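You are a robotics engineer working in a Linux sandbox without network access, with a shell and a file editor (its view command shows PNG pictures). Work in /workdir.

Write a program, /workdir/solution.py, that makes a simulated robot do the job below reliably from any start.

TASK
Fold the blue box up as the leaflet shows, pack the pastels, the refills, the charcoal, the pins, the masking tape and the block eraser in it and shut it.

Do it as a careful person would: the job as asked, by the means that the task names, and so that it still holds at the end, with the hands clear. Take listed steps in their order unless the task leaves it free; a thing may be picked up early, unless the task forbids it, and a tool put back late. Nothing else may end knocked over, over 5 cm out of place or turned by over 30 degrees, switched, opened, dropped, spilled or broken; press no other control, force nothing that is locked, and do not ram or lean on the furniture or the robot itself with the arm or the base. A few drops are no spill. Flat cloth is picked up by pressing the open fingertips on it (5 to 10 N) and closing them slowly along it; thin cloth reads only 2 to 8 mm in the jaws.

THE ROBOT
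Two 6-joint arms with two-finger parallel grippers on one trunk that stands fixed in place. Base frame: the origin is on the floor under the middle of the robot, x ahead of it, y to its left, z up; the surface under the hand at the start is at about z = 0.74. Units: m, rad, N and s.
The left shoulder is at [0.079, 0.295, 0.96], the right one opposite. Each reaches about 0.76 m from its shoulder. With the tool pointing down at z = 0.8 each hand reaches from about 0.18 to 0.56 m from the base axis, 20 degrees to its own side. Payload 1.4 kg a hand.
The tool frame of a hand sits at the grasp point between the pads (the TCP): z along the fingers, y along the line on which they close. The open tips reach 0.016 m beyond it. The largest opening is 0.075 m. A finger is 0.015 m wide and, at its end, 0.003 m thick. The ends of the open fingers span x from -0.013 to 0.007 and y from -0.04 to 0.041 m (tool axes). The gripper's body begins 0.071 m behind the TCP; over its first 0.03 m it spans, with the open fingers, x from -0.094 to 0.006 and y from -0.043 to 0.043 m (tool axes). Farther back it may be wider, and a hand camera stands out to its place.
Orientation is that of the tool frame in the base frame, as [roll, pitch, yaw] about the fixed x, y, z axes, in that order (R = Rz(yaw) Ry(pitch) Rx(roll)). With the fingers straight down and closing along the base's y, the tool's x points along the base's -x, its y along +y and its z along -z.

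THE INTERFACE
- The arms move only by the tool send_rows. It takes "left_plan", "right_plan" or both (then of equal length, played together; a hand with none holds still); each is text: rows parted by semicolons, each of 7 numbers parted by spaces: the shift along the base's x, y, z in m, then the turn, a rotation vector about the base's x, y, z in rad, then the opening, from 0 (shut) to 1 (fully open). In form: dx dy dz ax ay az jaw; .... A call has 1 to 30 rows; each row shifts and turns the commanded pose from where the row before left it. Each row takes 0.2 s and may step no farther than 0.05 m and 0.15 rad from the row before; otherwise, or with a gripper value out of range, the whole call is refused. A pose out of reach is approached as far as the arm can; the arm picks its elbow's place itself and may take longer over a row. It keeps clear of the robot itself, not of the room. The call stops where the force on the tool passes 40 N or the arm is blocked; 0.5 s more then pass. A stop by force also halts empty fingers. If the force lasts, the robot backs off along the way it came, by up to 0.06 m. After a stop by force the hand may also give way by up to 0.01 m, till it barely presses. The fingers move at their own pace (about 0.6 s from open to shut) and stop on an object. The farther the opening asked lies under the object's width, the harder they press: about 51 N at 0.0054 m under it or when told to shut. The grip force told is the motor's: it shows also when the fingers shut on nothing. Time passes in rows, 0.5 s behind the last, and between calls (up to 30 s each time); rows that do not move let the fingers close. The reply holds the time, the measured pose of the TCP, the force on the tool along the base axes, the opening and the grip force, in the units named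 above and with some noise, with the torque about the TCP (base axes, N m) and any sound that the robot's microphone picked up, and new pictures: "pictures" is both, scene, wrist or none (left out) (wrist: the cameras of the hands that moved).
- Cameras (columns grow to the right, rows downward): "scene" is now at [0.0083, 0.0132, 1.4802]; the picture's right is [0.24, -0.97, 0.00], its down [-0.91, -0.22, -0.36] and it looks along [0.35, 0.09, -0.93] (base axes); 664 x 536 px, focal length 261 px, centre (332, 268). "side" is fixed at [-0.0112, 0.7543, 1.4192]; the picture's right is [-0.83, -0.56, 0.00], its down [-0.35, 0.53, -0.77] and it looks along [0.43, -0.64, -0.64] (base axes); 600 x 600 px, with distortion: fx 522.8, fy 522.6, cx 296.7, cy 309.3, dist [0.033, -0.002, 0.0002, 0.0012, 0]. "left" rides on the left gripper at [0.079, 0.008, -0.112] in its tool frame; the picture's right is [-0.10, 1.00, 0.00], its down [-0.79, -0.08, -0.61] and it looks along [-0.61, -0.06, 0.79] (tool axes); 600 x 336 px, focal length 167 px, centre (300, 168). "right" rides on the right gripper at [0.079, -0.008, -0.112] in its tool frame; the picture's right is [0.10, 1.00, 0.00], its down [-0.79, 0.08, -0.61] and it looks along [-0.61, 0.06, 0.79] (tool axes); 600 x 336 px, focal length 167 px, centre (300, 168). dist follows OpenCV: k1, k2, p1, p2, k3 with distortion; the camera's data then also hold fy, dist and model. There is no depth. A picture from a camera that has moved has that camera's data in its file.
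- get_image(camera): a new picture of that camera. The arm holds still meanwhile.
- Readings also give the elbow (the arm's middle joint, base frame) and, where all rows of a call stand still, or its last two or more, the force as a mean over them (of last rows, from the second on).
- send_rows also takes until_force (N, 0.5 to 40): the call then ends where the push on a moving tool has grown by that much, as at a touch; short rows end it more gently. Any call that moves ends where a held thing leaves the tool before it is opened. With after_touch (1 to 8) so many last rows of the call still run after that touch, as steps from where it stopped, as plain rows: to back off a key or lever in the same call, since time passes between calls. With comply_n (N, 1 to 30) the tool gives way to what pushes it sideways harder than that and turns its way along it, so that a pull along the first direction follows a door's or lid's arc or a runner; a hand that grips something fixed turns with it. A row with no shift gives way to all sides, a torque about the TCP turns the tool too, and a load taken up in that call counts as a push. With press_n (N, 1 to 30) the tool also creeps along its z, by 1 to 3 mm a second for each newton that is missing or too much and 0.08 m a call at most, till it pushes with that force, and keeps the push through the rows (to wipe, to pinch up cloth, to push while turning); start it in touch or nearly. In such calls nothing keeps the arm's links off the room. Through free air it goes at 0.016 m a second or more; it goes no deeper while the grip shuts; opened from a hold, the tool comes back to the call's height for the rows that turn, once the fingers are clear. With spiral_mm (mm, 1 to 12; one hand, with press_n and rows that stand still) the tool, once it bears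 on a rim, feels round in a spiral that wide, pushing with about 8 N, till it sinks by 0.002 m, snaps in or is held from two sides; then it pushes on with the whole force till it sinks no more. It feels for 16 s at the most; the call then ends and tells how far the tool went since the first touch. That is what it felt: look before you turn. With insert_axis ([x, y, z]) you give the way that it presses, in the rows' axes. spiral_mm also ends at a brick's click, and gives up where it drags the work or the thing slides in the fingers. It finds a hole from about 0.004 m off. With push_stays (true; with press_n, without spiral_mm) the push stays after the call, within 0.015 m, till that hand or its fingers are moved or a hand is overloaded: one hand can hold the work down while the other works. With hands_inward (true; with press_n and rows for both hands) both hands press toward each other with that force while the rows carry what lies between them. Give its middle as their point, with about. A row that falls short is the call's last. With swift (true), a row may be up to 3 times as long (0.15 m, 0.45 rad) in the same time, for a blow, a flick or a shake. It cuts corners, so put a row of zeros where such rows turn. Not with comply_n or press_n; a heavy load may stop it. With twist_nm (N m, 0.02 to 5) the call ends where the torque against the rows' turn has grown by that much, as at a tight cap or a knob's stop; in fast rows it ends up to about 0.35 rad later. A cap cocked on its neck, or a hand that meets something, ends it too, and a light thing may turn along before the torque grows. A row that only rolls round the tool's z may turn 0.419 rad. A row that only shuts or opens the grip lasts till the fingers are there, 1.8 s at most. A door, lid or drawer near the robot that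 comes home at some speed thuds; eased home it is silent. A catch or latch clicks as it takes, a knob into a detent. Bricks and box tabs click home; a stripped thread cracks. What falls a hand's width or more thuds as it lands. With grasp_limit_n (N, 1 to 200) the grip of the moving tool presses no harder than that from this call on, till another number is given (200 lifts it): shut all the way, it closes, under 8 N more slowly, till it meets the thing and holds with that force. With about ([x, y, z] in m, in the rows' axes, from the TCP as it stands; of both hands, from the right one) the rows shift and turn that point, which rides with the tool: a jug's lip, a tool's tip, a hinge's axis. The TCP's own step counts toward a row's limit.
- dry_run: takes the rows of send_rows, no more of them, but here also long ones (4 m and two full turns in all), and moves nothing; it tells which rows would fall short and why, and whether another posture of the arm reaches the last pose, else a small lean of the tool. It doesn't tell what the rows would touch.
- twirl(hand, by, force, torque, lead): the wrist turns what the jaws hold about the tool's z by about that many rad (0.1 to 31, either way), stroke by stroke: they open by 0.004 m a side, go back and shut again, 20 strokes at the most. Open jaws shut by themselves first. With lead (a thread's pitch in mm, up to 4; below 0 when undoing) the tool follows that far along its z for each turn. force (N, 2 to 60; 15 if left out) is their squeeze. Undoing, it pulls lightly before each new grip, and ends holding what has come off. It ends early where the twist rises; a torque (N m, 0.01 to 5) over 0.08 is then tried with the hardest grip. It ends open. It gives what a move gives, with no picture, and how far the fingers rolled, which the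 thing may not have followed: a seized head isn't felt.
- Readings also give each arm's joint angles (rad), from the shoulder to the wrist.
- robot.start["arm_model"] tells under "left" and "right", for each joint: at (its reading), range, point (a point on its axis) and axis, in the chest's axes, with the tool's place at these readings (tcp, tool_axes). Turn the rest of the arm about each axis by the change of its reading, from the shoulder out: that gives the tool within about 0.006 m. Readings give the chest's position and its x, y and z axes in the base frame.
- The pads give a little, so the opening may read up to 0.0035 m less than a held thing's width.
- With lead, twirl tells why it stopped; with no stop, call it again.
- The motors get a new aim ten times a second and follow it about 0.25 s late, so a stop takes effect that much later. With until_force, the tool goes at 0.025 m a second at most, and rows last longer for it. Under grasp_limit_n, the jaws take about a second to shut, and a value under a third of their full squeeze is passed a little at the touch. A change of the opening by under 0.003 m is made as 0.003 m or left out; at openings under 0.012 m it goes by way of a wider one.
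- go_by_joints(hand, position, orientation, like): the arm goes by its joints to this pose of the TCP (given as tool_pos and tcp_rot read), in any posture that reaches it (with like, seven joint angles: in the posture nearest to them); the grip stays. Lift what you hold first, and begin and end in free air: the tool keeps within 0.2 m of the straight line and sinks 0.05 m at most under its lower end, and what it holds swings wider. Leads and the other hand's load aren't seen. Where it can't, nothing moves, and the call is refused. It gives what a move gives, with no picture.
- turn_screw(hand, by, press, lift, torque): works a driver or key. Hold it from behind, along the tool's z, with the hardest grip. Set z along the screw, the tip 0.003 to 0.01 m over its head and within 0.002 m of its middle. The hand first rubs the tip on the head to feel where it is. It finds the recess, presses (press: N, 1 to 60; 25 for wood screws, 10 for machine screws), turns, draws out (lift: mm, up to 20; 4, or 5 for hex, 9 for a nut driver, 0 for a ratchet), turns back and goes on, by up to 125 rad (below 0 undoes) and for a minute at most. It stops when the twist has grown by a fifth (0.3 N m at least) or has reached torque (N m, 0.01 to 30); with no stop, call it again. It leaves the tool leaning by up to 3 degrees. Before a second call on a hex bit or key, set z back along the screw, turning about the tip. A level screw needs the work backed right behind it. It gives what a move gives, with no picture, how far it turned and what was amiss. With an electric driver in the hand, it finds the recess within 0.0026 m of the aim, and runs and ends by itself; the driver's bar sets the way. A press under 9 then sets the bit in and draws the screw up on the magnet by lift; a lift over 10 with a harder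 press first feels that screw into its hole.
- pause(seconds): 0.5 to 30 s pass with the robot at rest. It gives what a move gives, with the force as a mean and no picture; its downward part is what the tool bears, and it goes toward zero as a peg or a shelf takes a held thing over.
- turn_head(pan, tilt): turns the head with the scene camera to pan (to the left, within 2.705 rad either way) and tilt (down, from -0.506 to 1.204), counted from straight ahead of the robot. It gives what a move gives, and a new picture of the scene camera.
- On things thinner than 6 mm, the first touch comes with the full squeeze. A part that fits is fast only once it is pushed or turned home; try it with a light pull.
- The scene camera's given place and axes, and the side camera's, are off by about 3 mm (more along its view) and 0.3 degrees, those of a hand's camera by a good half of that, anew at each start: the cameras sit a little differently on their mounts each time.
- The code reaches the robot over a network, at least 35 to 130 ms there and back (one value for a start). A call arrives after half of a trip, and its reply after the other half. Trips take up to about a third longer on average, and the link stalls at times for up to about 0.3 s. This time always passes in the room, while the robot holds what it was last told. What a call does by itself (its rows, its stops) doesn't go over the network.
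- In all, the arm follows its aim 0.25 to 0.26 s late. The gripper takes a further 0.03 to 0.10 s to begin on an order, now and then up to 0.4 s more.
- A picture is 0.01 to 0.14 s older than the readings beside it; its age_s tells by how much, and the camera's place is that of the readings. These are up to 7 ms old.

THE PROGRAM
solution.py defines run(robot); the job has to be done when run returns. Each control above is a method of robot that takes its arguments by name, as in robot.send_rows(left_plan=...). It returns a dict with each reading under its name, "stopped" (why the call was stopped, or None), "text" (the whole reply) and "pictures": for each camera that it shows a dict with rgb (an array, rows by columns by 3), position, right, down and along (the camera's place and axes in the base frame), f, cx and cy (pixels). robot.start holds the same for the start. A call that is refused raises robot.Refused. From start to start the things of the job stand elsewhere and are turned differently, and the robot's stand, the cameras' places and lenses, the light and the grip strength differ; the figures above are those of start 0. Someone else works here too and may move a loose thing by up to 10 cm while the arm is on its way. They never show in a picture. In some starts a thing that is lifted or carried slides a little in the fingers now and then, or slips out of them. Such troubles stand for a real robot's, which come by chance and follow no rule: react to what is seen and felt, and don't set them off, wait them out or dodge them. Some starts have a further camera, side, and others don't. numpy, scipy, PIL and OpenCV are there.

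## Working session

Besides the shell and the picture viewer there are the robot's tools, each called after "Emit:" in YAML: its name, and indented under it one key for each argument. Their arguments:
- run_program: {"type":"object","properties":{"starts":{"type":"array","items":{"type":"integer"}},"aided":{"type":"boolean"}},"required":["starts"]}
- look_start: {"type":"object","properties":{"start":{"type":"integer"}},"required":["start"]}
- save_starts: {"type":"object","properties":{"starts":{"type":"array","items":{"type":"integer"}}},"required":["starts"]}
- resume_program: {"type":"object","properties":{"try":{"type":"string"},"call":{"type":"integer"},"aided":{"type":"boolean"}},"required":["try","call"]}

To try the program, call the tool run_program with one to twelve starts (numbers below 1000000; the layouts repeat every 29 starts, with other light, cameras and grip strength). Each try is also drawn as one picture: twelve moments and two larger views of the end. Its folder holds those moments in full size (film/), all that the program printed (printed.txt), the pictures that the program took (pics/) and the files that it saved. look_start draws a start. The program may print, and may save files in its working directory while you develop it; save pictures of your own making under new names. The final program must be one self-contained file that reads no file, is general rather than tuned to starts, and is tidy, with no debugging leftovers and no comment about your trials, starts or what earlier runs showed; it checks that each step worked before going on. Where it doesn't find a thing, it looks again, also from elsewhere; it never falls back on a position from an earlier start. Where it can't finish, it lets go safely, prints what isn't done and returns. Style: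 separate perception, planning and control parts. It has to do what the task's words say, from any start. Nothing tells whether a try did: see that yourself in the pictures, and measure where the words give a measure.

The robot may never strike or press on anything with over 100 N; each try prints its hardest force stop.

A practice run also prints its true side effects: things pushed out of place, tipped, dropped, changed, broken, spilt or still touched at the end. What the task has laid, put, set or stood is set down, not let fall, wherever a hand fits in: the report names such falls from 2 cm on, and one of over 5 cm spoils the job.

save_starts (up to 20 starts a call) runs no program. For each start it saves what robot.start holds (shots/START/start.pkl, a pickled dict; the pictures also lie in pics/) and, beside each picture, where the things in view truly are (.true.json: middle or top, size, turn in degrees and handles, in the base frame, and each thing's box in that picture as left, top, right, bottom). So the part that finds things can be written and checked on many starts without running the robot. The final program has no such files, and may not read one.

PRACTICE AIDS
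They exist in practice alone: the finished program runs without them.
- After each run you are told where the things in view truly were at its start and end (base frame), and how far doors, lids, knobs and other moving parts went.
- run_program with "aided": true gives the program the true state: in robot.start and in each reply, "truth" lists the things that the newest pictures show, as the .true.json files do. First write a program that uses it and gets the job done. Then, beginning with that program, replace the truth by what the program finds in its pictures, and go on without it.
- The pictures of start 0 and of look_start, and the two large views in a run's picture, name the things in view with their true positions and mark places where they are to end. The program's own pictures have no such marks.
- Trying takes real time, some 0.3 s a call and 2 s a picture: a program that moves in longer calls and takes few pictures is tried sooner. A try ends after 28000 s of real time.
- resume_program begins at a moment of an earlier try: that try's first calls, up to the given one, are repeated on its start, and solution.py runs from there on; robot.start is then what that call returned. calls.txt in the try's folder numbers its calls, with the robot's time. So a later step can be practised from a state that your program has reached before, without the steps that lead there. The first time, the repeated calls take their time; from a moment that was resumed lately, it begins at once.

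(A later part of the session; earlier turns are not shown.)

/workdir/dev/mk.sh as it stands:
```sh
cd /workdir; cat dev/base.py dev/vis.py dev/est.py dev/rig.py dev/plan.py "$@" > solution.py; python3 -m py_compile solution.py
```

```bash
cd /workdir; cat src/h_skills.py
```

```text
# ======================================================================================
# Skills
# ======================================================================================

def drag(cell, grip, goal):
    """Draw the flat blank over the table, in short strokes, since the fingers slip on it."""
    cell.travel({hand: above.on(cell.box) for hand, above in zip(HANDS, grip.pair(HOVER))})
    cell.look("left")
    for hand, pressing in zip(HANDS, grip.pair()):
        cell.place(hand, pressing.shifted(z=7))
        cell.touch(hand, pressing)
    for _ in range(8):
        far = length(goal.corners() - cell.box.corners()).max()
        if far < 10:
            break
        aim, paths = cell.box.toward(goal, min(1.3, 75 / far)), {}
        cell.go_both([grip.pair(10)], dwell=1)
        cell.go_both([grip.pair(), grip.pair(press=6)], step=4)
        for hand, pressing in zip(HANDS, grip.pair(press=6)):
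            start, end = pressing.on(cell.box), pressing.on(aim)
            way = apply(end.pose, TIP) - apply(start.pose, TIP)
            force = start.force + 3.5 * way / max(length(way), 1)
            paths[hand] = [pressing.on(cell.box.toward(aim, share))._replace(force=force)
                           for share in (0.02, 0.5, 1)] + [end, end.shifted(z=12)]
        cell.rig.move(paths, step=12)
        reached = cell.box.toward(aim, 0.66)
        cell.belief.expect_place((reached.x, reached.y, reached.yaw), 8)
        cell.go_both([grip.pair(HOVER)], dwell=1)
        cell.look("left", reaches=(24, 14, 7, 3))
    cell.go_both([grip.pair(HOVER + 20)])


def slide(cell, grip, goal):
    """Move the box over the table by one of its walls."""
    hand = grip.hand
    cell.approach(hand, grip.pose(HOVER, 48))
    cell.place(hand, grip.pose(gap=48))
    if cell.shut(hand, grip.pose(), 25) > 14:
        raise Trouble("the wall is not between the fingers")
    path = [grip.pose().shifted(z=3).on(cell.box.toward(goal, share)) for share in np.linspace(0, 1, 6)]
    cell.rig.move({hand: path + [grip.pose().on(goal)]}, step=14, turn=0.05, dwell=1)
    cell.belief.expect_place((goal.x, goal.y, goal.yaw), 5)
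    cell.release(hand, grip.pose(gap=40), grip.pose(HOVER + 15, 40))
    cell.look(hand)


def prepare(cell, ways, shapes=(), spots=(), press=23):
    """Choose a way, slide the box if there is no room for any, and hold it down."""
    least = 75 if cell.packed else -60 if cell.box.angles["front"] > 10 else -np.inf
    spots = [spot for spot in spots if spot[1] > least]
    for moves in range(4):
        plan = cell.planner.arrange(ways, shapes, spots, press, moves)
        if not plan.grip:
            break
        (drag if isinstance(plan.grip, Drag) else slide)(cell, plan.grip, plan.box)
    if plan.room < 0:
        raise Trouble("the arms have no room for it")
    if plan.hold:
        cell.hold_down(OTHER[plan.way.hand], plan.hold)
    return plan.way


def shapes_with(cell, *changes):
    return [cell.box.angles] + [cell.box.folded(change).angles for change in changes]


def pinch_up(cell, name):
    way = prepare(cell, pinches(name, cell.box.angles))
    hand = way.hand
    cell.approach(hand, way.above())
    cell.place(hand, way.lowered(16), way.lowered(9))
    cell.touch(hand, way.lowered(CARD))
    cell.go(hand, way.lowered(CARD, way.PRESS), step=4)
    gap = cell.shut(hand, way.shut(), 15)
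    inset = way.inset(cell.tool(hand), gap)
    cell.go(hand, *way.rolling(inset, gap), turn=0.14)
    cell.go(hand, *way.leaving(inset, gap, cell.rig.arms[hand].gap), sudden=True, grasp_limit_n=200)
    cell.belief.expect_angles({name: 15}, 8)


def sweep_over(cell, name, peak, seconds):
    if name in SIDES:
        spots = lattice((0, -40, 40), (50, -50, 0, 100, -100, 150))
    elif name == "flap":
        spots = lattice((0, -35, 35), (150, 100, 180))
    else:
        spots = lattice((0, -40, 40), (140, 100, 240, 50))
    way = prepare(cell, sweeps(name, cell.box.angles[name], peak),
                  shapes_with(cell, {name: 90}, {name: peak}), spots)
    hand = way.hand
    cell.approach(hand, way.above())
    cell.place(hand, way.beside(14, 3))
    cell.go(hand, way.beside(8, 0), way.at_angle(way.angle), dwell=1)
    extra = 0
    for angles in way.stages():
        cell.go(hand, *(way.urged(angle, extra) for angle in angles), dwell=1)
        if "wing" in name and angles[-1] < 100:     # pushed so far from where it is held, the box gives way
            cell.belief.expect_angles({name: 80}, 10)
            cell.look(hand, 6, ranges={name: (30, 120, 10)})
            cell.go(hand, way.urged(angles[-1], extra), dwell=1)
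        for _ in range(3):      # a finger that lags would slide down to the crease
            lag = way.lag(cell.tool(hand), angles[-1])
            if lag > 4:
                extra = min(extra + 0.3 * lag, 7)
                cell.go(hand, way.urged(angles[-1], extra), dwell=1)
    if seconds:
        cell.go(hand, way.urged(peak, extra), dwell=5 * seconds - 4)
    cell.go(hand, *way.leaving())
    cell.belief.expect_angles({name: 0.57 * peak}, 8)


def turn_ear(cell, name, peak):
    side, end = np.sign(PANELS[name].hinge)
    spots = lattice((0, -50 * side, 50 * side), (40, 100, 150, 200) if end < 0 else (-40, -100, 170, 220))
    way = prepare(cell, ear_turns(name, cell.box.angles, peak),
                  shapes_with(cell, *({name: angle} for angle in (45, 90, 120, peak))), spots, 20)
    hand = way.hand
    cell.approach(hand, way.around(HOVER))
    cell.place(hand, way.around())
    cell.shut(hand, way.pose(way.first, 0), 40)
    cell.go(hand, *way.turning(way.first, peak), dwell=20)
    cell.go(hand, *way.turning(peak, 90))
    cell.release(hand, way.pose(90, 22), way.pose(90, 22, HOVER))
    cell.belief.expect_angles({name: 0.57 * peak}, 8)


FLOOR_SPOTS = lattice((0, -40, 40), (35, 50, 62))


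def strip_angles(cell):
    return tuple(cell.box.angles[name] for name in STRIP)


def crack_strip(cell):
    way = prepare(cell, cracks(strip_angles(cell)), shapes_with(cell), FLOOR_SPOTS)
    hand, approach, over = way.hand, way.approach(), (16, 8, 104)
    cell.approach(hand, approach[0])
    cell.place(hand, approach[1])
    cell.go(hand, *approach[2:], step=12, dwell=1)
    if not 0.7 < cell.shut(hand, way.along(way.taken, way.HELD), 200) < 6:
        raise Trouble("the inner wall is not between the fingers")
    cell.go(hand, *way.bending(way.taken, over, way.HELD, 250), dwell=5)
    cell.go(hand, *way.bending(over, way.FLATTENED, way.HELD + 2, -100))
    cell.go(hand, *way.regripping(), step=14)
    for lap in (-9, -6.5, -4):
        cell.go(hand, way.along(way.UPRIGHT, lap, 12, -60), sudden=True, dwell=2)
        short = way.beyond(cell.tool(hand)) - lap
        if abs(short) > 1:
            cell.go(hand, way.along(way.UPRIGHT, lap - short, 12, -60), dwell=1)
        cell.shut(hand, way.along(way.UPRIGHT, lap, 0, 0), 200)
        cell.go(hand, *way.bending(way.UPRIGHT, way.LEANING, lap, 380), dwell=1)
        if way.bend(cell.tool(hand)) > 20:
            break
        cell.go(hand, *way.bending(way.LEANING, way.UPRIGHT, lap, 0))
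    else:
        raise Trouble("the wall top does not bend")
    cell.go(hand, *way.bending(way.LEANING, (45, 75, 0), lap, 300),
            *way.bending((45, 75, 0), (16, 112, 0), lap, 250), dwell=15)
    cell.go(hand, *way.bending((16, 112, 0), (76, 48, 0), lap, 30))
    cell.release(hand, *(way.along((60, 55, 0), beyond, 25).opened(37) for beyond in (lap, 55)))
    cell.belief.expect_angles(dict(zip(STRIP, (42, 50, 25))), 5)


def tuck_strip(cell):
    shapes = shapes_with(cell, *(dict(zip(STRIP, (90, angle, angle))) for angle in (45, 90)))
    way = prepare(cell, tucks(), shapes, FLOOR_SPOTS, 18)
    hand = way.hand
    cell.approach(hand, way.start().shifted(0, -10, 50))
    cell.place(hand, way.start())
    cell.go(hand, *way.raising(), step=12)
    cell.go(hand, *way.rolling(), step=12, dwell=2)
    if cell.shut(hand, way.clamp(14), 200) > 12.5:
        raise Trouble("the inner wall does not come home")
    for grip in (15, 22):
        if cell.rig.clicks < 2:
            cell.shut(hand, way.clamp(26), 9)
            cell.shut(hand, way.clamp(26, 5), grip)
            cell.go(hand, way.clamp(24, grip + 4), way.clamp(20, grip + 7), step=2, dwell=2)
    cell.release(hand, way.clamp(18).opened(37), way.clamp(86).opened(37))


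def press_wall_top(cell, offset):
    way = prepare(cell, wall_presses(offset))
    cell.approach(way.hand, way.pose(HOVER + 20))
    cell.place(way.hand, way.pose(60))
    cell.go(way.hand, way.pose(49), way.pose(49), way.pose(press=28), step=4)
    cell.go(way.hand, way.pose(), way.pose(HOVER + 20))


def hold_front_wall(cell, way, moment=0):
    cell.approach("right", way.holding(HOVER + 12, 35))
    cell.place("right", way.holding(gap=35))
    if not 4 < cell.shut("right", way.holding(), 200) < 14:
        raise Trouble("the front wall is not between the fingers")
    cell.hold("right", way.holding(force=(0, -8), moment=moment))


def lift_lid(cell):
    way = prepare(cell, lid_ways(LidLift, cell.box.angles, (25, 15, 35)))
    hold_front_wall(cell, way, 500)
    cell.approach("left", way.pose(way.back, 75, 30))
    cell.place("left", way.pose(way.back, gap=30))
    cell.shut("left", way.pose(way.back), 25)
    cell.go("left", *(way.pose(back, lift=1.3) for back in np.linspace(way.back, 50, 8)[1:]), dwell=3)
    cell.go("left", *map(way.pose, (41, 32, 24)))
    cell.release("left", way.pose(24, gap=30), way.pose(24, 65, 30))
    cell.belief.expect_angles({"back": 22, "flap": way.flap - 3}, 8)


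def push_lid_up(cell):
    way = prepare(cell, lid_ways(LidPush, cell.box.angles, (25, 15, 35)))
    hold_front_wall(cell, way, 300)
    cell.approach("left", way.keys()[0])
    cell.place("left", way.pose(way.back, 30))
    cell.go("left", *(way.pose(back, push=1.3) for back in np.linspace(way.back, 94, 10)), dwell=15)
    cell.go("left", *map(way.pose, (80, 65, 50)), way.pose(48, 25), way.keys()[-1])
    cell.belief.expect_angles({"back": 39}, 8)


def close_lid(cell):
    way = prepare(cell, lid_ways(LidClose, cell.box.angles, (0, 10)))
    hold_front_wall(cell, way)
    cell.approach("left", way.start())
    cell.place("left", way.spanning(way.back, way.lid, out=12))
    cell.holds.clear()
    cell.go_both(way.raising(), step=15)
    cell.go_both(way.handing_over(), dwell=1)
    cell.go_both(way.lowering(), step=10, dwell=1)
    cell.place("right", *way.withdrawing())
    cell.belief.expect_angles({"back": 88, "lid": way.AJAR, "flap": way.flap}, 4)
    cell.look("right", 6, ranges={"lid": (36, 84, 8)})
    if cell.box.angles["lid"] < way.AJAR - 16:
        raise Trouble("the lid has met something")
    way = replace(way, flap=cell.box.angles["flap"])
    cell.go_both([way.ready()], dwell=1)
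    for hand in HANDS:
        cell.rig.settle(hand)
    cell.go_both(way.tucking(), step=8, dwell=1)
    cell.go_both(way.pressing(), step=10, dwell=1)
    cell.go_both([(way.spanning(90, 90).shifted(0, 15, 30).opened(OPEN), way.pointing((-110, 90)))])
    cell.belief.expect_angles({"back": 89, "lid": 91, "flap": 88}, 5)


def come_over(cell, item, sure):
    """Bring a hand right over an item.  Returns the way to stow it, with the grasp where the item lies."""
    for _ in range(3):
        ways = cell.planner.stows(item, cell.spots)
        if not ways:
            raise Trouble(f"no hand gets at the {item.name}")
        way, planned = prepare(cell, ways), cell.spots[item]
        cell.park(OTHER[way.hand])
        cell.travel({way.hand: replace(way.grasp, spot=planned).above().on(cell.box)})
        if not cell.see_item(cell.view(way.hand), item, planned) and not sure:
            break
        if max(offset(item, cell.spots[item], planned)) < 15:
            return replace(way, grasp=replace(way.grasp, spot=cell.spots[item]))
    raise Trouble(f"no sign of the {item.name}")


def fetch(cell, item, grasp, sure):
    """Take an item up.  Returns the gap of the fingers on it."""
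    hand, around = grasp.hand, grasp.pose(grasp.spare)
    cell.place(hand, around.shifted(z=HOVER - 20), around.shifted(z=20))
    if item in cell.loose and not sure:
        seen = locate_item(cell.view(hand), item, cell.ground, cell.loose[item])
        if seen is not None and (abs(invert(cell.loose[item]) @ seen)[:2, 3] > (16, grasp.spare / 2 + 2)).any():
            raise Trouble(f"the {item.name} is no longer between the fingers")
    cell.go(hand, around, step=8, dwell=1)
    if apply(cell.tool(hand), TIP)[2] > apply(around.pose, TIP)[2] + 5:
        raise Trouble("a finger has landed on something")
    cell.go(hand, grasp.pose(4), dwell=1)
    cell.go(hand, grasp.pose(4).opened(0), sudden=True, dwell=5, grasp_limit_n=15)
    gap = cell.rig.arms[hand].gap
    if not item.size[2] - 5 < gap < grasp.width + 6:
        raise Trouble(f"the fingers have no proper hold of the {item.name}")
    cell.go(hand, grasp.pose(4).opened(0).shifted(z=HOVER), step=18, carrying=True)
    return gap


def set_down(cell, hand, waypoint, gap):
    """Lower what the fingers hold at this gap, and let go of it."""
    held = waypoint.opened(0)
    cell.place(hand, held.shifted(z=HOVER - 15), held.shifted(z=24), step=18, carrying=True)
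    if cell.rig.arms[hand].gap < gap - 6:
        raise Slipped("the fingers are empty")
    cell.go(hand, held, step=6, dwell=2)
    cell.release(hand, waypoint)
    cell.go(hand, waypoint.shifted(z=25), waypoint.shifted(z=HOVER - 12), waypoint.shifted(z=HOVER).opened(OPEN),
            step=18, dwell=2)


def stow(cell, item, sure):
    """Sure: its spot has been seen twice, so glare in the hand's camera is no reason to stop."""
    way = come_over(cell, item, sure)
    hand, arm = way.hand, cell.rig.arms[way.hand]
    gap = fetch(cell, item, way.grasp, sure)
    try:
        cell.approach(hand, way.pose(HOVER).opened(0), carrying=True)
        set_down(cell, hand, way.pose(), gap)
    except Trouble:
        if arm.opening == 0 and arm.gap > gap - 6:
            cell.travel({hand: way.grasp.pose(7).shifted(z=HOVER).opened(0).on(cell.box)})
            set_down(cell, hand, way.grasp.pose(7), gap)
        raise
    if not cell.see_item(cell.look(hand), item, item.home):
        raise Trouble(f"no sign of the {item.name}")
```

```bash
cd /workdir; cat src/g_workcell.py
```

```text
class Lost(Trouble):
    """The box is not where it was last seen."""


class Unfinished(Exception):
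    """The job cannot go on."""


class Workcell:
    """Ties looking, planning and moving together.  Its waypoints are in the box frame."""

    def __init__(self, robot):
        self.rig = Rig(robot)
        self.belief = self.rig.belief
        self.ground = None
        self.hand_cameras = {}      # in the tool frame, each with its pixels that the fingers leave free
        self.holds = {}             # the waypoint with which a hand holds the box
        self.loose = {}             # where the items outside the box were last seen, in the base frame
        self.packed = {}            # and those inside, in the box frame
        self.first_sight = {}       # of each item: the picture, and its spot there

    @property
    def box(self):
        return self.belief.box

    @property
    def planner(self):
        return Planner(self.belief, self.ground)

    def tool(self, hand):
        return invert(self.box.pose) @ self.rig.tool(hand)

    @property
    def spots(self):
        return {**{item: invert(self.box.pose) @ spot for item, spot in self.loose.items()}, **self.packed}

    # ---- moving

    def go(self, hand, *waypoints, **options):
        """A hand that holds the box meanwhile leans against what the other one pushes."""
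        paths = {hand: [waypoint.on(self.box) for waypoint in waypoints]}
        for holder, hold in self.holds.items():
            paths.setdefault(holder, [
                hold._replace(pose=self.rig.aim(holder), force=hold.force - waypoint.force * [0.8, 0.8, 0])
                for waypoint in paths[hand]])
        self.rig.move(paths, **options)

    def go_both(self, pairs, **options):
        self.rig.move({hand: [waypoint.on(self.box) for waypoint in path]
                       for hand, path in zip(HANDS, zip(*pairs))}, **options)

    def place(self, hand, *waypoints, **options):
        """Go through free air and come to rest right on the last waypoint."""
        self.go(hand, *waypoints, dwell=1, **options)
        self.rig.settle(hand)

    def touch(self, hand, waypoint):
        """Feel for the surface under a waypoint, which tells how high the fingertips truly are."""
        arm, height = self.rig.arms[hand], TABLE + apply(waypoint.pose, waypoint.at)[2]
        for _ in range(3):
            self.go(hand, waypoint.shifted(z=-5), step=5, dwell=1)
            short = apply(self.rig.tool(hand), waypoint.at)[2] - (height - 5)
            self.belief.absorb_touch(hand, arm.angles, waypoint.at, height - 0.25 * max(short, 0))
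            arm.goal = None
            if short > 2:
                break

    def shut(self, hand, waypoint, force):
        """The gap at which the fingers come to rest."""
        arm = self.rig.arms[hand]
        self.go(hand, waypoint, sudden=True, dwell=4, grasp_limit_n=force)
        before = np.inf
        while 12 < arm.gap < before - 0.7:
            before = arm.gap
            self.go(hand, waypoint, dwell=1)
        return arm.gap

    def release(self, hand, waypoint, *onward):
        least = min(self.rig.arms[hand].gap + 7, OPEN)
        self.go(hand, *(w.opened(max(w.gap, least)) for w in (waypoint,) * 3 + onward),
                sudden=True, grasp_limit_n=200)

    def travel(self, goals, **options):
        """To these waypoints, given in the base frame, by the joints."""
        self.rig.swing({hand: self.planner.route(hand, self.rig.postures(),
                                                 self.rig.readings_for(hand, goal.pose), goal.gap)
                        for hand, goal in goals.items()}, goals, **options)

    def park(self, *hands):
        for hand in hands:
            if length(difference(self.rig.tool(hand), PARKED[hand].pose)[:3]) > 40:
                self.travel({hand: PARKED[hand]})

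    def approach(self, hand, waypoint, **options):
        """Bring a hand near its work and see from there how the box lies."""
        if OTHER[hand] not in self.holds:
            self.park(OTHER[hand])
        self.travel({hand: waypoint.on(self.box)}, **options)
        self.look(hand)

    def hold(self, hand, waypoint):
        self.go(hand, waypoint, step=4)
        self.holds[hand] = waypoint.on(self.box)

    def hold_down(self, hand, waypoint):
        self.approach(hand, waypoint.shifted(z=HOVER))
        self.place(hand, waypoint.shifted(z=7))
        self.touch(hand, waypoint)
        self.hold(hand, waypoint)

    def unhold(self):
        for hand in list(self.holds):
            self.park(OTHER[hand])
            del self.holds[hand]
            here = self.rig.here(hand)
            here = here.opened(here.gap or 35)
            self.rig.move({hand: [here] * 3 + [here.shifted(z=8), here.shifted(z=HOVER - 7)]},
                          sudden=True, grasp_limit_n=200)

    def let_go(self):
        """Loosen the fingers and draw the hands out, wherever they are."""
        holders, self.holds = self.holds, {}
        for hand in sorted(HANDS, key=lambda hand: hand in holders):
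            for _ in range(3):
                here = self.rig.here(hand).opened(min(self.rig.arms[hand].gap + 18, OPEN))
                if here.pose[2, 3] > TABLE + 220:
                    break
                out = here.shifted(*(-40 * here.pose[:3, 2]))
                try:
                    self.rig.move({hand: [here] * 3 + [out, out.shifted(z=40)]},
                                  step=20, sudden=True, grasp_limit_n=200)
                    self.park(hand)
                    break
                except Trouble:
                    continue

    # ---- looking

    def view(self, name):
        picture = self.rig.call("get_image", camera=name)["pictures"][name]
        return View(name, picture, self.belief, self.rig.postures())

    def observe(self, views, **options):
        fit = observe_box(self.belief, views, **options)
        for arm in self.rig.arms.values():
            arm.goal = None
        return fit

    def look(self, hand, spread=3, **options):
        views = [self.view(hand)]
        self.belief.loosen(spread)
        if self.observe(views, **options).refuted:
            self.belief.loosen(12)
            if self.observe(views, reaches=(28, 16, 8, 3)).refuted:
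                raise Lost("the box is not where it was")
        return views[0]

    def head_views(self):
        self.park(*HANDS)
        for pan in (0, 0.4, -0.4):
            self.rig.call("turn_head", pan=pan, tilt=1.1)
            yield self.view("scene")

    def hand_views(self, *places):
        for place in places:
            for hand, waypoint in self.planner.overlooks(*place):
                self.park(OTHER[hand])
                self.travel({hand: waypoint})
                yield self.view(hand)

    def find_box(self, ranges=None, swing=30):
        """Search the whole table with the head camera.  Creases with a range may be at any angle in it."""
        ranges = ranges or {}
        grid = itertools.product(*(np.linspace(low, high, 4 if len(ranges) < 3 else 2)
                                   for low, high, _ in ranges.values()))
        shapes = [self.box] + [self.box.folded(dict(zip(ranges, angles))) for angles in grid if angles]
        for view in self.head_views():
            box = locate_box(view, shapes, self.box.yaw + np.arange(-swing, swing + 1, 3))
            if box:
                self.belief.expect_place((box.x, box.y, box.yaw), 8)
                self.belief.expect_angles({name: box.angles[name] for name in ranges}, 8)
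                self.observe([view], ranges=ranges)
                return view
        raise Unfinished("the box is nowhere to be seen")

    def measure(self, ranges):
        """Find the angles of some creases, and the place of the box, with the hands off it."""
        for search in (False, True):
            if search:
                self.find_box(ranges)
            views = []
            for _, hand, waypoint in self.planner.lookouts(ranges, self.hand_cameras):
                self.park(OTHER[hand])
                self.travel({hand: waypoint})
                views.append(self.view(hand))
                self.belief.loosen(5)
                fit = self.observe(views, ranges=ranges)
                if fit.support() > 0.7 and all(fit.support(name) > 0.5 for name in ranges):
                    return
            if views and fit.support() > 0.6:
                return

    def note(self, item, spot):
        self.loose.pop(item, None)
        self.packed.pop(item, None)
        if spot is not None and is_inside(invert(self.box.pose) @ spot):
            self.packed[item] = invert(self.box.pose) @ spot
        elif spot is not None:
            self.loose[item] = spot

    def is_credible(self, view, item, spot):
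        """A look-alike that lay there all along is not the item."""
        earlier, first = self.first_sight.get(item, (view, spot))
        return length(spot[:2, 3] - first[:2, 3]) < 20 or has_changed(view, earlier, spot)

    def find_items(self, wanted):
        """Search the table and the box, from the head and then from the hands, till the wanted item shows."""
        places = (self.box.x, self.box.y), (400, 300), (400, -300)
        for view in itertools.chain(self.head_views(), self.hand_views(*places)):
            for item in ITEMS:
                if item == wanted or item not in self.spots and view.name == "scene":
                    spot = locate_item(view, item, self.ground, credible=partial(self.is_credible, view, item))
                    self.note(item, spot)
                    if spot is not None:
                        self.first_sight.setdefault(item, (view, spot))
            if wanted in self.spots:
                return True
        return False

    def look_inside(self):
        """Note how the items lie in the box, and tell which don't show there."""
        items = ITEMS
        for view in self.hand_views((self.box.x, self.box.y)):
            self.belief.loosen(3)
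            self.observe([view])
            items = [item for item in items if not self.see_item(view, item, self.packed.get(item, item.home))]
            if not items:
                break
        return items

    def see_item(self, view, item, expected):
        """Whether an item shows where it is expected, or else in the box; its spot is noted."""
        near, to_box = self.box.pose @ expected, invert(self.box.pose)
        spot = locate_item(view, item, self.ground, near,
                           lambda spot: length(spot[:2, 3] - near[:2, 3]) < 25 or is_inside(to_box @ spot))
        if spot is not None:
            self.note(item, spot)
        return spot is not None

    def get_ready(self):
        """Find the blank and the free table, and learn how the hands lie off their readings."""
        self.rig.swing({hand: [self.rig.readings_for(hand, PARKED[hand].pose)] for hand in HANDS}, PARKED)
        self.belief.expect_place((450, -50, 0), 100)
        self.ground = survey_ground(self.find_box(swing=75), self.box)
        for number, (u, v, height, tilt, turn) in enumerate(
                [(-20, 132, 120, 15, 0), (-60, 108, 80, 30, 40), (10, 144, 70, 20, -35)]):
            goals = {}
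            for hand in HANDS:
                point = apply(self.box.pose, [u, 40 + v * SIDE[hand], height])
                aimed = hand_at(point, self.belief.chains[hand].bearing(point), tilt).pose
                spun = twisted(np.r_[ZERO, aimed[:3, 2] * turn * SIDE[hand] * DEG], point) @ aimed
                goals[hand] = Waypoint(spun, OPEN)
            self.rig.swing({hand: [self.rig.readings_for(hand, goals[hand].pose)] for hand in HANDS}, goals)
            views = [self.view(hand) for hand in HANDS]
            for view in views:
                angles = self.rig.arms[view.name].angles
                observe_fingers(self.belief, view, angles)
                mount = invert(self.belief.chains[view.name].forward(angles)[0]) @ view.told.pose
                self.hand_cameras.setdefault(view.name, (replace(view.told, pose=mount), view.free))
            self.observe(views, reaches=(8, 4) if number else (25, 15, 8, 4))
```

```bash
cd /workdir; cat src/f_control.py; cat d2/hooks.py; cat d2/tr.sh d2/mk.sh
```

```text
# ======================================================================================
# Control
# ======================================================================================

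class Trouble(Exception):
    """An attempt that has to be broken off."""


class Slipped(Trouble):
    """What the fingers held has left them."""


class Arm:
    """Turns wanted joint angles and loads into rows, allowing for friction, sag and softness."""
    PLAY = np.array([1, 4, 1, 9, 8.5, 9]) / 1000                # rad that friction holds back
    STIFFNESS = np.array([200, 350, 250, 19, 10.5, 9]) * 1000   # N mm per rad

    def __init__(self, hand, chain, reply):
        self.hand, self.chain, self.sag = hand, chain, np.zeros(6)
        self.read(reply)
        self.opening = min(self.gap, OPEN)
        self.anchor()

    def read(self, reply):
        roll, pitch, yaw = np.array(reply[self.hand + "_tcp_rot"]) / DEG
        pose = frame(about(Z, yaw) @ about(Y, pitch) @ about(X, roll),
                     1000 * np.array(reply[self.hand + "_tool_pos"]))
        self.angles = self.chain.solve(pose, np.array(reply[self.hand + "_joint angles"])[JOINTS])[0]
        self.gap = 1000 * reply[self.hand + "_finger_gap"]

    def anchor(self):
        """The commanded pose has become the measured one."""
        self.wanted = self.expected = self.aimed = self.commanded = self.angles
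        self.goal, self.wrench = None, np.zeros(6)

    def learn_sag(self, trust):
        """For an arm at rest in free air.  Part of each miss is chance."""
        self.sag = self.sag + trust * (self.expected - self.angles)
        self.expected = self.angles

    def row(self, angles, opening, wrench):
        lead = angles - self.expected
        self.aimed = np.where(abs(lead) > 3e-4,
                              angles + self.sag + self.PLAY * np.clip(lead / 0.0015, -1, 1), self.aimed)
        self.expected = np.clip(self.expected, self.aimed - self.sag - self.PLAY,
                                self.aimed - self.sag + self.PLAY)
        command = np.clip(self.aimed + self.chain.jacobian(angles)[1].T @ wrench / self.STIFFNESS,
                          self.chain.low + 0.002, self.chain.high - 0.002)
        step = difference(*self.chain.forward(np.array([command, self.commanded]))[0])
        self.wanted, self.commanded, self.opening, self.wrench = angles, command, opening, wrench
        return np.r_[step[:3] / 1000, step[3:], np.clip(opening / OPEN, 0, 1)]


class Rig:
    """Moves the hands to where they should truly be.  All waypoints are in the base frame."""

    def __init__(self, robot):
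        self.robot = robot
        self.belief = Belief({hand: Chain(robot.start, hand) for hand in HANDS})
        self.arms = {hand: Arm(hand, self.belief.chains[hand], robot.start) for hand in HANDS}
        self.clicks = 0

    def call(self, control, **arguments):
        try:
            reply = getattr(self.robot, control)(**arguments)
        except self.robot.Refused as refusal:
            raise Trouble(f"{control} was refused: {refusal}") from None
        if "left_tool_pos" in reply:
            for arm in self.arms.values():
                arm.read(reply)
        self.clicks += str(reply.get("heard", "")).count("click")
        return reply

    def postures(self):
        return {hand: (arm.angles, arm.gap) for hand, arm in self.arms.items()}

    def tool(self, hand):
        return self.belief.tool_pose(hand, self.arms[hand].angles)

    def aim(self, hand):
        arm = self.arms[hand]
        return self.belief.tool_pose(hand, arm.wanted) if arm.goal is None else arm.goal

    def here(self, hand):
        return Waypoint(self.aim(hand), self.arms[hand].opening)

    def readings_for(self, hand, pose, near=None):
        if near is None:
            near = self.belief.true_chain(hand).solve(pose)[0]
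        angles, miss = self.belief.readings_for(hand, pose, near)
        if miss > 6:
            raise Trouble(f"out of the {hand} hand's reach")
        return angles

    def move(self, paths, step=35, turn=0.11, dwell=0, sudden=False, **options):
        """Straight from waypoint to waypoint.  Sudden: the fingers get their opening at once."""
        tracks = {hand: [] for hand in paths}
        last = {hand: (self.aim(hand), self.arms[hand].opening, self.arms[hand].wrench) for hand in paths}
        for stage in zip(*paths.values()):
            count = 1
            for hand, end in zip(paths, stage):
                way = difference(end.pose, last[hand][0])
                count = max(count, int(np.ceil(max(length(way[:3]) / step, length(way[3:]) / turn,
                                                   length(end.force - last[hand][2][:3]) / 8) - 1e-6)))
            for hand, end in zip(paths, stage):
                pose, gap, wrench = last[hand]
                gap = end.gap if sudden else gap
                for share in np.arange(1, count + 1) / count:
                    near = tracks[hand][-1][0] if tracks[hand] else self.arms[hand].wanted
                    tracks[hand].append((self.readings_for(hand, blend(pose, end.pose, share), near),
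                                         gap + share * (end.gap - gap), wrench + share * (end.wrench - wrench)))
                last[hand] = (end.pose, end.gap, end.wrench)
        self._play(tracks, dwell, **options)
        for hand in paths:
            self.arms[hand].goal = last[hand][0]

    def swing(self, routes, goals, **options):
        """From node to node of each route by the joints, through free air."""
        tracks = {}
        for hand, nodes in routes.items():
            legs = zip([self.arms[hand].wanted] + nodes, nodes)
            tracks[hand] = [(angles, goals[hand].gap, np.zeros(6)) for a, b in legs
                            for angles in np.linspace(a, b, int(abs(b - a).max() / 0.09) + 2)[1:]]
        count = max(map(len, tracks.values()))
        self._play({hand: track + track[-1:] * (count - len(track)) for hand, track in tracks.items()},
                   2, **options)
        for hand in routes:
            self.arms[hand].goal = goals[hand].pose
            self.arms[hand].learn_sag(0.6)

    def settle(self, hand):
        """Nudge a hand in free air if it is not where it should be."""
        for _ in range(2):
            self.arms[hand].learn_sag(0.5)
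            if length(apply(self.tool(hand), TIP) - apply(self.aim(hand), TIP)) <= 2:
                break
            self.move({hand: [self.here(hand)]}, dwell=1)

    def _play(self, tracks, dwell, carrying=False, **options):
        stages = list(zip(*tracks.values()))
        stages += stages[-1:] * dwell
        while stages:
            rows, owners = [], []
            for index, stage in enumerate(stages):
                steps = np.array([self.arms[hand].row(*point) for hand, point in zip(tracks, stage)])
                parts = int(max(length(steps[:, :3]).max() / 0.0495, length(steps[:, 3:6]).max() / 0.149)) + 1
                steps[:, :6] /= parts
                rows += [steps] * parts
                owners += [index] * parts
            done = self._send(list(tracks), rows, carrying, options)
            stages = stages[owners[done] + 1:] if done < len(rows) else []

    def _send(self, hands, rows, carrying, options):
        """The number of rows that ran.  Card that springs out of the fingers is no trouble."""
        for first in range(0, len(rows), 30):
            plans = {hand + "_plan": "; ".join(" ".join(f"{value:.5f}" for value in row[k])
                                               for row in rows[first:first + 30])
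                     for k, hand in enumerate(hands)}
            reply = self.call("send_rows", **plans, **options)
            stopped = reply["stopped"] or next((key for key in reply if "out of reach" in key), None)
            if stopped:
                for hand in hands:
                    self.arms[hand].anchor()
                if "left the tool" not in stopped:
                    raise Trouble(stopped)
                if carrying:
                    raise Slipped(stopped)
                row = re.search(r"row (\d+)", stopped)
                return first + int(row.group(1)) - 1 if row else first
        return len(rows)



# ---- development hooks
import pickle as _pk, time as _tm, traceback as _tb
_TN={'near':'left side','far':'right side','front':'front wall','top':'wall top','inner':'inner wall','back':'back wall','lid':'lid','flap':'lid flap'}
for _n,_m in(('near','left'),('far','right')): _TN.update({_n+' front ear':_m+' front ear',_n+' back ear':_m+' back ear',_n+' wing':_m+' lid wing'})
_S=dict(n=0,t=0,truth={},log=[],seen={},line=[],cell=None)
def _ab(n): return ''.join(w[0] for w in n.split()) if ' ' in n else n[:3]
def _say(*a):
    with open('trace.txt','a') as f: print('#%d'%_S['n'],*a,file=f)
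_call=Rig.call
def call(s,control,**a):
    r=_call(s,control,**a); _S['n']+=1; _S['t']=r.get('time_s',_S['t']); _S['F']={h:r[h+'_ft_force'] for h in HANDS} if 'left_ft_force' in r else _S.get('F')
    if r.get('truth'): _S['truth']={t['name']:t for t in r['truth']}
    if r.get('heard'): _say('HEARD',r['heard'])
    if r.get('stopped'): _say('STOP',_where(),r['stopped'][:100])
    if any('out of reach' in k for k in r): _say('SHORT',_where(),[(k,r[k]) for k in r if 'out of reach' in k],len(str(a.get('left_plan') or a.get('right_plan')).split(';')),'rows; apart %.0f'%apart(*(arm_balls(s.belief.chains[h],*s.postures()[h]) for h in HANDS)),[s.arms[h].angles.round(3).tolist() for h in HANDS])
    return r
Rig.call=call
def _where():
    fr=[f for f in _tb.extract_stack() if f.name in _SK]; return '%s:%d'%(fr[-1].name,fr[-1].lineno) if fr else ''
_SK='drag slide pinch_up sweep_over turn_ear crack_strip tuck_strip press_wall_top hold_front_wall lift_lid push_lid_up close_lid prepare measure get_ready let_go unhold fetch stow pack find_items come_over set_down look_inside hand_views head_views'.split()
def _tru(n): return _S['truth'].get('blue box '+_TN[n],{}).get('now')
def _cmp(cell,names):
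    b=cell.box; t=_S['truth'].get('blue box'); o='box %.0f,%.0f,%.0f'%(b.x,b.y,b.yaw)
    if t: o+=' (err %.1f,%.1f,%.1f%s)'%(b.x-t['centre'][0]*1e3,b.y-t['centre'][1]*1e3,wrap(b.yaw-t['yaw'],180),' tilt %d'%t['tilt'] if t.get('tilt') else '')
    for n in CREASES:
        x=_tru(n)
        if n in names or x is not None and abs(x-b.angles[n])>5: o+=' %s%s=%.0f'%('' if n in names else '!',_ab(n),b.angles[n])+('' if x is None else '/%.0f'%x)
    return o
_view=Workcell.view
def view(s,name):
    pic=s.rig.call('get_image',camera=name)['pictures'][name]; v=View(name,pic,s.belief,s.rig.postures()); v.rec=dict(name=name,pic=pic,post=s.rig.postures(),n=_S['n'],truth=_S['truth'],tag=_where(),mean=s.belief.mean.copy()); _S['log'].append(v.rec); return v
Workcell.view=view
_obs=Workcell.observe
def observe(s,views,**o):
    pre=(s.belief.mean.copy(),s.belief.cover.astype(np.float64)); fit=_obs(s,views,**o); R=o.get('ranges') or {}
    views[-1].rec.update(pre=pre,opts=o,count=len(views),fit=fit.values,post_mean=s.belief.mean.copy())
    _say('  see',_where(),'+'.join(v.name[0] for v in views),'%d/%d'%(fit.found.sum(),len(fit.found)),_cmp(s,R),' '.join('s%.2f'%fit.support(n) for n in R)); return fit
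Workcell.observe=observe
_arr=Planner.arrange
def arrange(s,ways,*a,**k):
    p=_arr(s,ways,*a,**k); w=p.way
    _say(type(ways[0]).__name__,getattr(ways[0],'name',''),'room %.0f'%p.room,w and ' '.join('%s=%s'%(k,v if k=='hand' else round(float(v))) for k,v in vars(w).items() if k in('hand','offset','sense','tilt','first','roll','peak','turn','cost')),w and hasattr(w,'grasp') and 'grasp %.0f t%.0f r%.0f s%.0f'%(w.grasp.turn,w.grasp.tilt,w.grasp.roll,w.grasp.spare) or '','' if not p.hold else 'hold %.0f,%.0f'%tuple(apply(p.hold.pose,TIP_CORNER)[:2]),'' if not p.grip else '-> %.0f,%.0f,%.0f by %s'%(p.box.x,p.box.y,p.box.yaw,type(p.grip).__name__)); return p
Planner.arrange=arrange
def _dump(o):
    if type(o).__name__ in('Workcell','Rig','Arm','Chain','Belief','Ground','Camera','Box'): return('@',type(o).__name__,_dump({k:({} if k=='first_sight' else v) for k,v in o.__dict__.items() if k!='robot'}))
    if type(o).__name__=='Waypoint': return('@w',tuple(o))
    if isinstance(o,dict): return{('@i'+k.name if isinstance(k,Item) else k):_dump(v) for k,v in o.items()}
    if type(o) in(list,tuple): return type(o)(_dump(v) for v in o)
    return o
def _load(o):
    if isinstance(o,tuple) and o and isinstance(o[0],str) and o[0]=='@w': return Waypoint(*o[1])
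    if isinstance(o,tuple) and o and isinstance(o[0],str) and o[0]=='@': x=object.__new__(globals()[o[1]]); x.__dict__.update(_load(o[2])); return x
    if isinstance(o,dict): return{({'@i'+i.name:i for i in ITEMS}.get(k,k)):_load(v) for k,v in o.items()}
    if type(o) in(list,tuple): return type(o)(_load(v) for v in o)
    return o
_STATES={}
def _mark(cell): _STATES[_S['n']]=_pk.dumps((_S['step'],_dump(cell)))
_att=attempt
def attempt(cell,ranges,skill,*a):
    _mark(cell); n0=_S['n']
    def wrapped(cell,*a):
        try: skill(cell,*a)
        except Trouble as e: _say('TROUBLE',type(e).__name__,str(e)[:80]); _S['line'].append('[%s %s]'%(type(e).__name__,str(e)[:60])); raise
    r=_att(cell,ranges,wrapped,*a)
    _say('=> @%d'%n0,skill.__name__,a,_cmp(cell,ranges))
    _S['line'].append(skill.__name__[:2]+':'+','.join('%.0f'%cell.box.angles[n]+('' if _tru(n) is None or abs(_tru(n)-cell.box.angles[n])<3 else '/%.0f'%_tru(n)) for n in ranges))
    if AID: cell.belief.expect_angles({n:_tru(n) for n in CREASES if _tru(n) is not None and abs(_tru(n)-cell.box.angles[n])>4},1.5)
    return r
_go=Rig.move
def move(s,paths,**o):
    n=len(list(paths.values())[0])
    if FINE and n>FINE and _where().split(':')[0] in WATCH:
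        for k in range(0,n,FINE): move(s,{h:p[k:k+FINE] for h,p in paths.items()},**{**o,'dwell':o.get('dwell',0)*(k+FINE>=n)})
        return
    try: _go(s,paths,**o)
    finally:
        w=_where(); cell=_S['cell']; F=_S['F']
        if w.split(':')[0] in WATCH:
            for cam in CAMS:
                cam={'w':list(paths)[0],'o':OTHER[list(paths)[0]]}.get(cam,cam); _S['log'].append(dict(name=cam,pic=s.call('get_image',camera=cam)['pictures'][cam],n=_S['n'],truth=_S['truth'],tag=w,watch=1))
            t=_S['truth']; b=t.get('blue box'); to=invert(cell.box.pose); out=''
            for h in paths:
                a=s.arms[h]; out+=' |%s '%h[0]+' '.join('%.0f,%.0f,%.1f'%tuple(apply(to@s.tool(h),[-1.5,k*a.gap/2,16.5])) for k in((1,-1) if a.gap>2 else (0,)))+' g%.1f'%a.gap+' F%.0f,%.0f,%.0f'%tuple(F[h])
            if b: out+=' |box %.0f,%.0f,%.0f y%.0f t%.0f'%(*np.array(b['centre'])*1e3,b['yaw'],b.get('tilt',0))
            ch={n:_tru(n) for n in CREASES if _tru(n) is not None and abs(_tru(n)-_S['seen'].get(n,0))>0.9}; _S['seen'].update(ch)
            for i in ITEMS:
                x=t.get(i.name); x=x and '%.0f,%.0f,%.0f y%.0f t%.0f'%(*np.array(x['centre'])*1e3,x['yaw'],x.get('tilt',0))
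                if x and x!=_S['seen'].setdefault(i.name,x): _S['seen'][i.name]=x; out+=' %s %s'%(i.name[:3],x)
            _say('    ',w,out,' '.join('%s=%.0f'%(_ab(n),x) for n,x in ch.items()))
Rig.move=move
_ls=Arm.learn_sag
def learn_sag(s,t):
    _S.setdefault('sag',[]).append((s.hand,_S['n'],_where(),s.angles.copy(),s.commanded.copy(),s.expected.copy(),s.aimed.copy(),s.sag.copy(),s.wanted.copy(),s.wrench.copy())); _ls(s,t)
Arm.learn_sag=learn_sag
_lag=Sweep.lag
def lag(s,t,a):
    r=_lag(s,t,a)
    if r>4 or a==s.peak and _S.get('lagn')!=_S['n']: _say('  lag',s.name,'%.0f: %.1f'%(a,r)); _S['lagn']=_S['n']
    return r
Sweep.lag=lag
FINE=0; AID=False; WATCH=(); CAMS=('w',); RESUME=None; UNTIL=99; SKIP=()
def run(robot):
    t0=_tm.process_time(); first=0
    try:
        if RESUME:
            first,d=_pk.loads(_pk.load(open('/workdir/runs/%s/states.pkl'%RESUME[0],'rb'))[RESUME[1]]); cell=_S['cell']=_load(d); cell.rig.robot=robot; _S['n']=RESUME[1]
            for h in HANDS: cell.rig.arms[h].chain=cell.belief.chains[h]
            cell.rig.belief=cell.belief; cell.__dict__.setdefault('loose',{}); cell.__dict__.setdefault('packed',{}); cell.__dict__.setdefault('first_sight',{})
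            if len(RESUME)>2: first=RESUME[2]
        else: cell=_S['cell']=Workcell(robot); cell.get_ready()
        for k,st in enumerate(STEPS):
            if k<first or k>UNTIL or k in SKIP: continue
            _S['step']=k; _say('STEP',k,st[0]); _S['line'].append('| %d@%d'%(k,_S['n'])); _mark(cell)
            if not st[1](cell,*st[2:]): _S['line'].append('FAILED'); break
        else: _S['step']=min(UNTIL,k)+1; _mark(cell); _S['line'].append('| END@%d'%_S['n'])
        cell.park(*HANDS)
    except (Trouble,Unfinished) as e: _S['line'].append('STOPPED %r'%e); cell.let_go()
    except Exception: print(_tb.format_exc()[-900:])
    finally:
        print(' '.join(_S['line']),'t=%.0f cpu=%.0f'%(_S['t'],_tm.process_time()-t0)); _pk.dump(_STATES,open('states.pkl','wb')); _pk.dump(_S['log'],open('log.pkl','wb')); _pk.dump(_S.get('sag'),open('sag.pkl','wb'))
_abt=Belief.absorb_touch
def absorb_touch(s,hand,angles,at,height):
    a=apply(s.tool_pose(hand,angles),at)[2]-height; _abt(s,hand,angles,at,height); _say('  touch',_where(),hand[0],'%.1f -> %.1f'%(a,apply(s.tool_pose(hand,angles),at)[2]-height),'mount',s.mean[s.PARTS[hand]][-6:-3].round(1),'F %.0f'%_S['F'][hand][2])
Belief.absorb_touch=absorb_touch

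AID_ITEMS=False
def _spot(name):
    t=_S['truth'].get(name)
    return None if not t else frame(about(Z,t['yaw']),np.array(t['centre'])*1e3-t['size'][2]*500*Z)
_li=locate_item
def locate_item(view,item,*a,**k):
    got=_li(view,item,*a,**k); true=_spot(item.name); cell=_S['cell']; t=_S['truth'].get(item.name) or {}
    view.rec.setdefault('items',[]).append((item.name,[x for x in a if isinstance(x,np.ndarray)],got)); view.rec['box']=cell.belief.mean[Belief.BOX].copy()
    if view.name!='scene' or item not in cell.loose or got is None or length(got[:2,3]-cell.loose[item][:2,3])>8:
        r=invert(cell.box.pose)@got if got is not None else None
        _say('  item',view.name[0],item.name,'none' if got is None else '%.0f,%.0f,%.0f y%.0f'%(*got[:3,3],heading(got[:2,0]))+(' in %.0f,%.0f y%.0f'%(*r[:2,3],wrap(heading(r[:2,0]),180)) if is_inside(r) else ''),'' if true is None else 'true %.0f,%.0f,%.0f y%.0f t%.0f'%(*true[:3,3],t['yaw'],t.get('tilt',0)))
    return true if AID_ITEMS else got
_stow=stow
def stow(cell,item,sure):
    _mark(cell); n0=_S['n']
    try: _stow(cell,item,sure)
    except Trouble as e: _say('TROUBLE',type(e).__name__,str(e)[:80]); _S['line'].append('[%s %s]'%(type(e).__name__,str(e)[:60])); raise
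    s=cell.packed.get(item); o='out' if s is None else '%+.0f%+.0f y%.0f'%(*(s[:2,3]-item.slot),offset(item,s,item.home)[1])
    _say('=> @%d'%n0,'stow',item.name,o); _S['line'].append(item.name[:3]+':'+o)
# tr.sh run from to [grep]
awk -v a=$2 -v b=$3 '{n=substr($1,2)+0} n>=a&&n<=b' /workdir/runs/$1/trace.txt | sed 's/  */ /g; s/_strip//; s/pinch_up/pi/; s/measure:[0-9]*/meas/; s/\.0\b//g' | grep -E "${4:-.}" | cut -c1-${W:-210}
# mk.sh ["python settings"] : development build;  mk.sh final : the program itself
cd /workdir; python3 - "$1" <<'P'
import glob,sys
s='\n\n\n'.join(open(f).read().strip('\n') for f in sorted(glob.glob('src/[a-z]_*.py')))+'\n'
if sys.argv[1]!='final': s+=open('d2/hooks.py').read()+sys.argv[1]+'\n'
open('solution.py','w').write(s); compile(s,'solution.py','exec')
P
```

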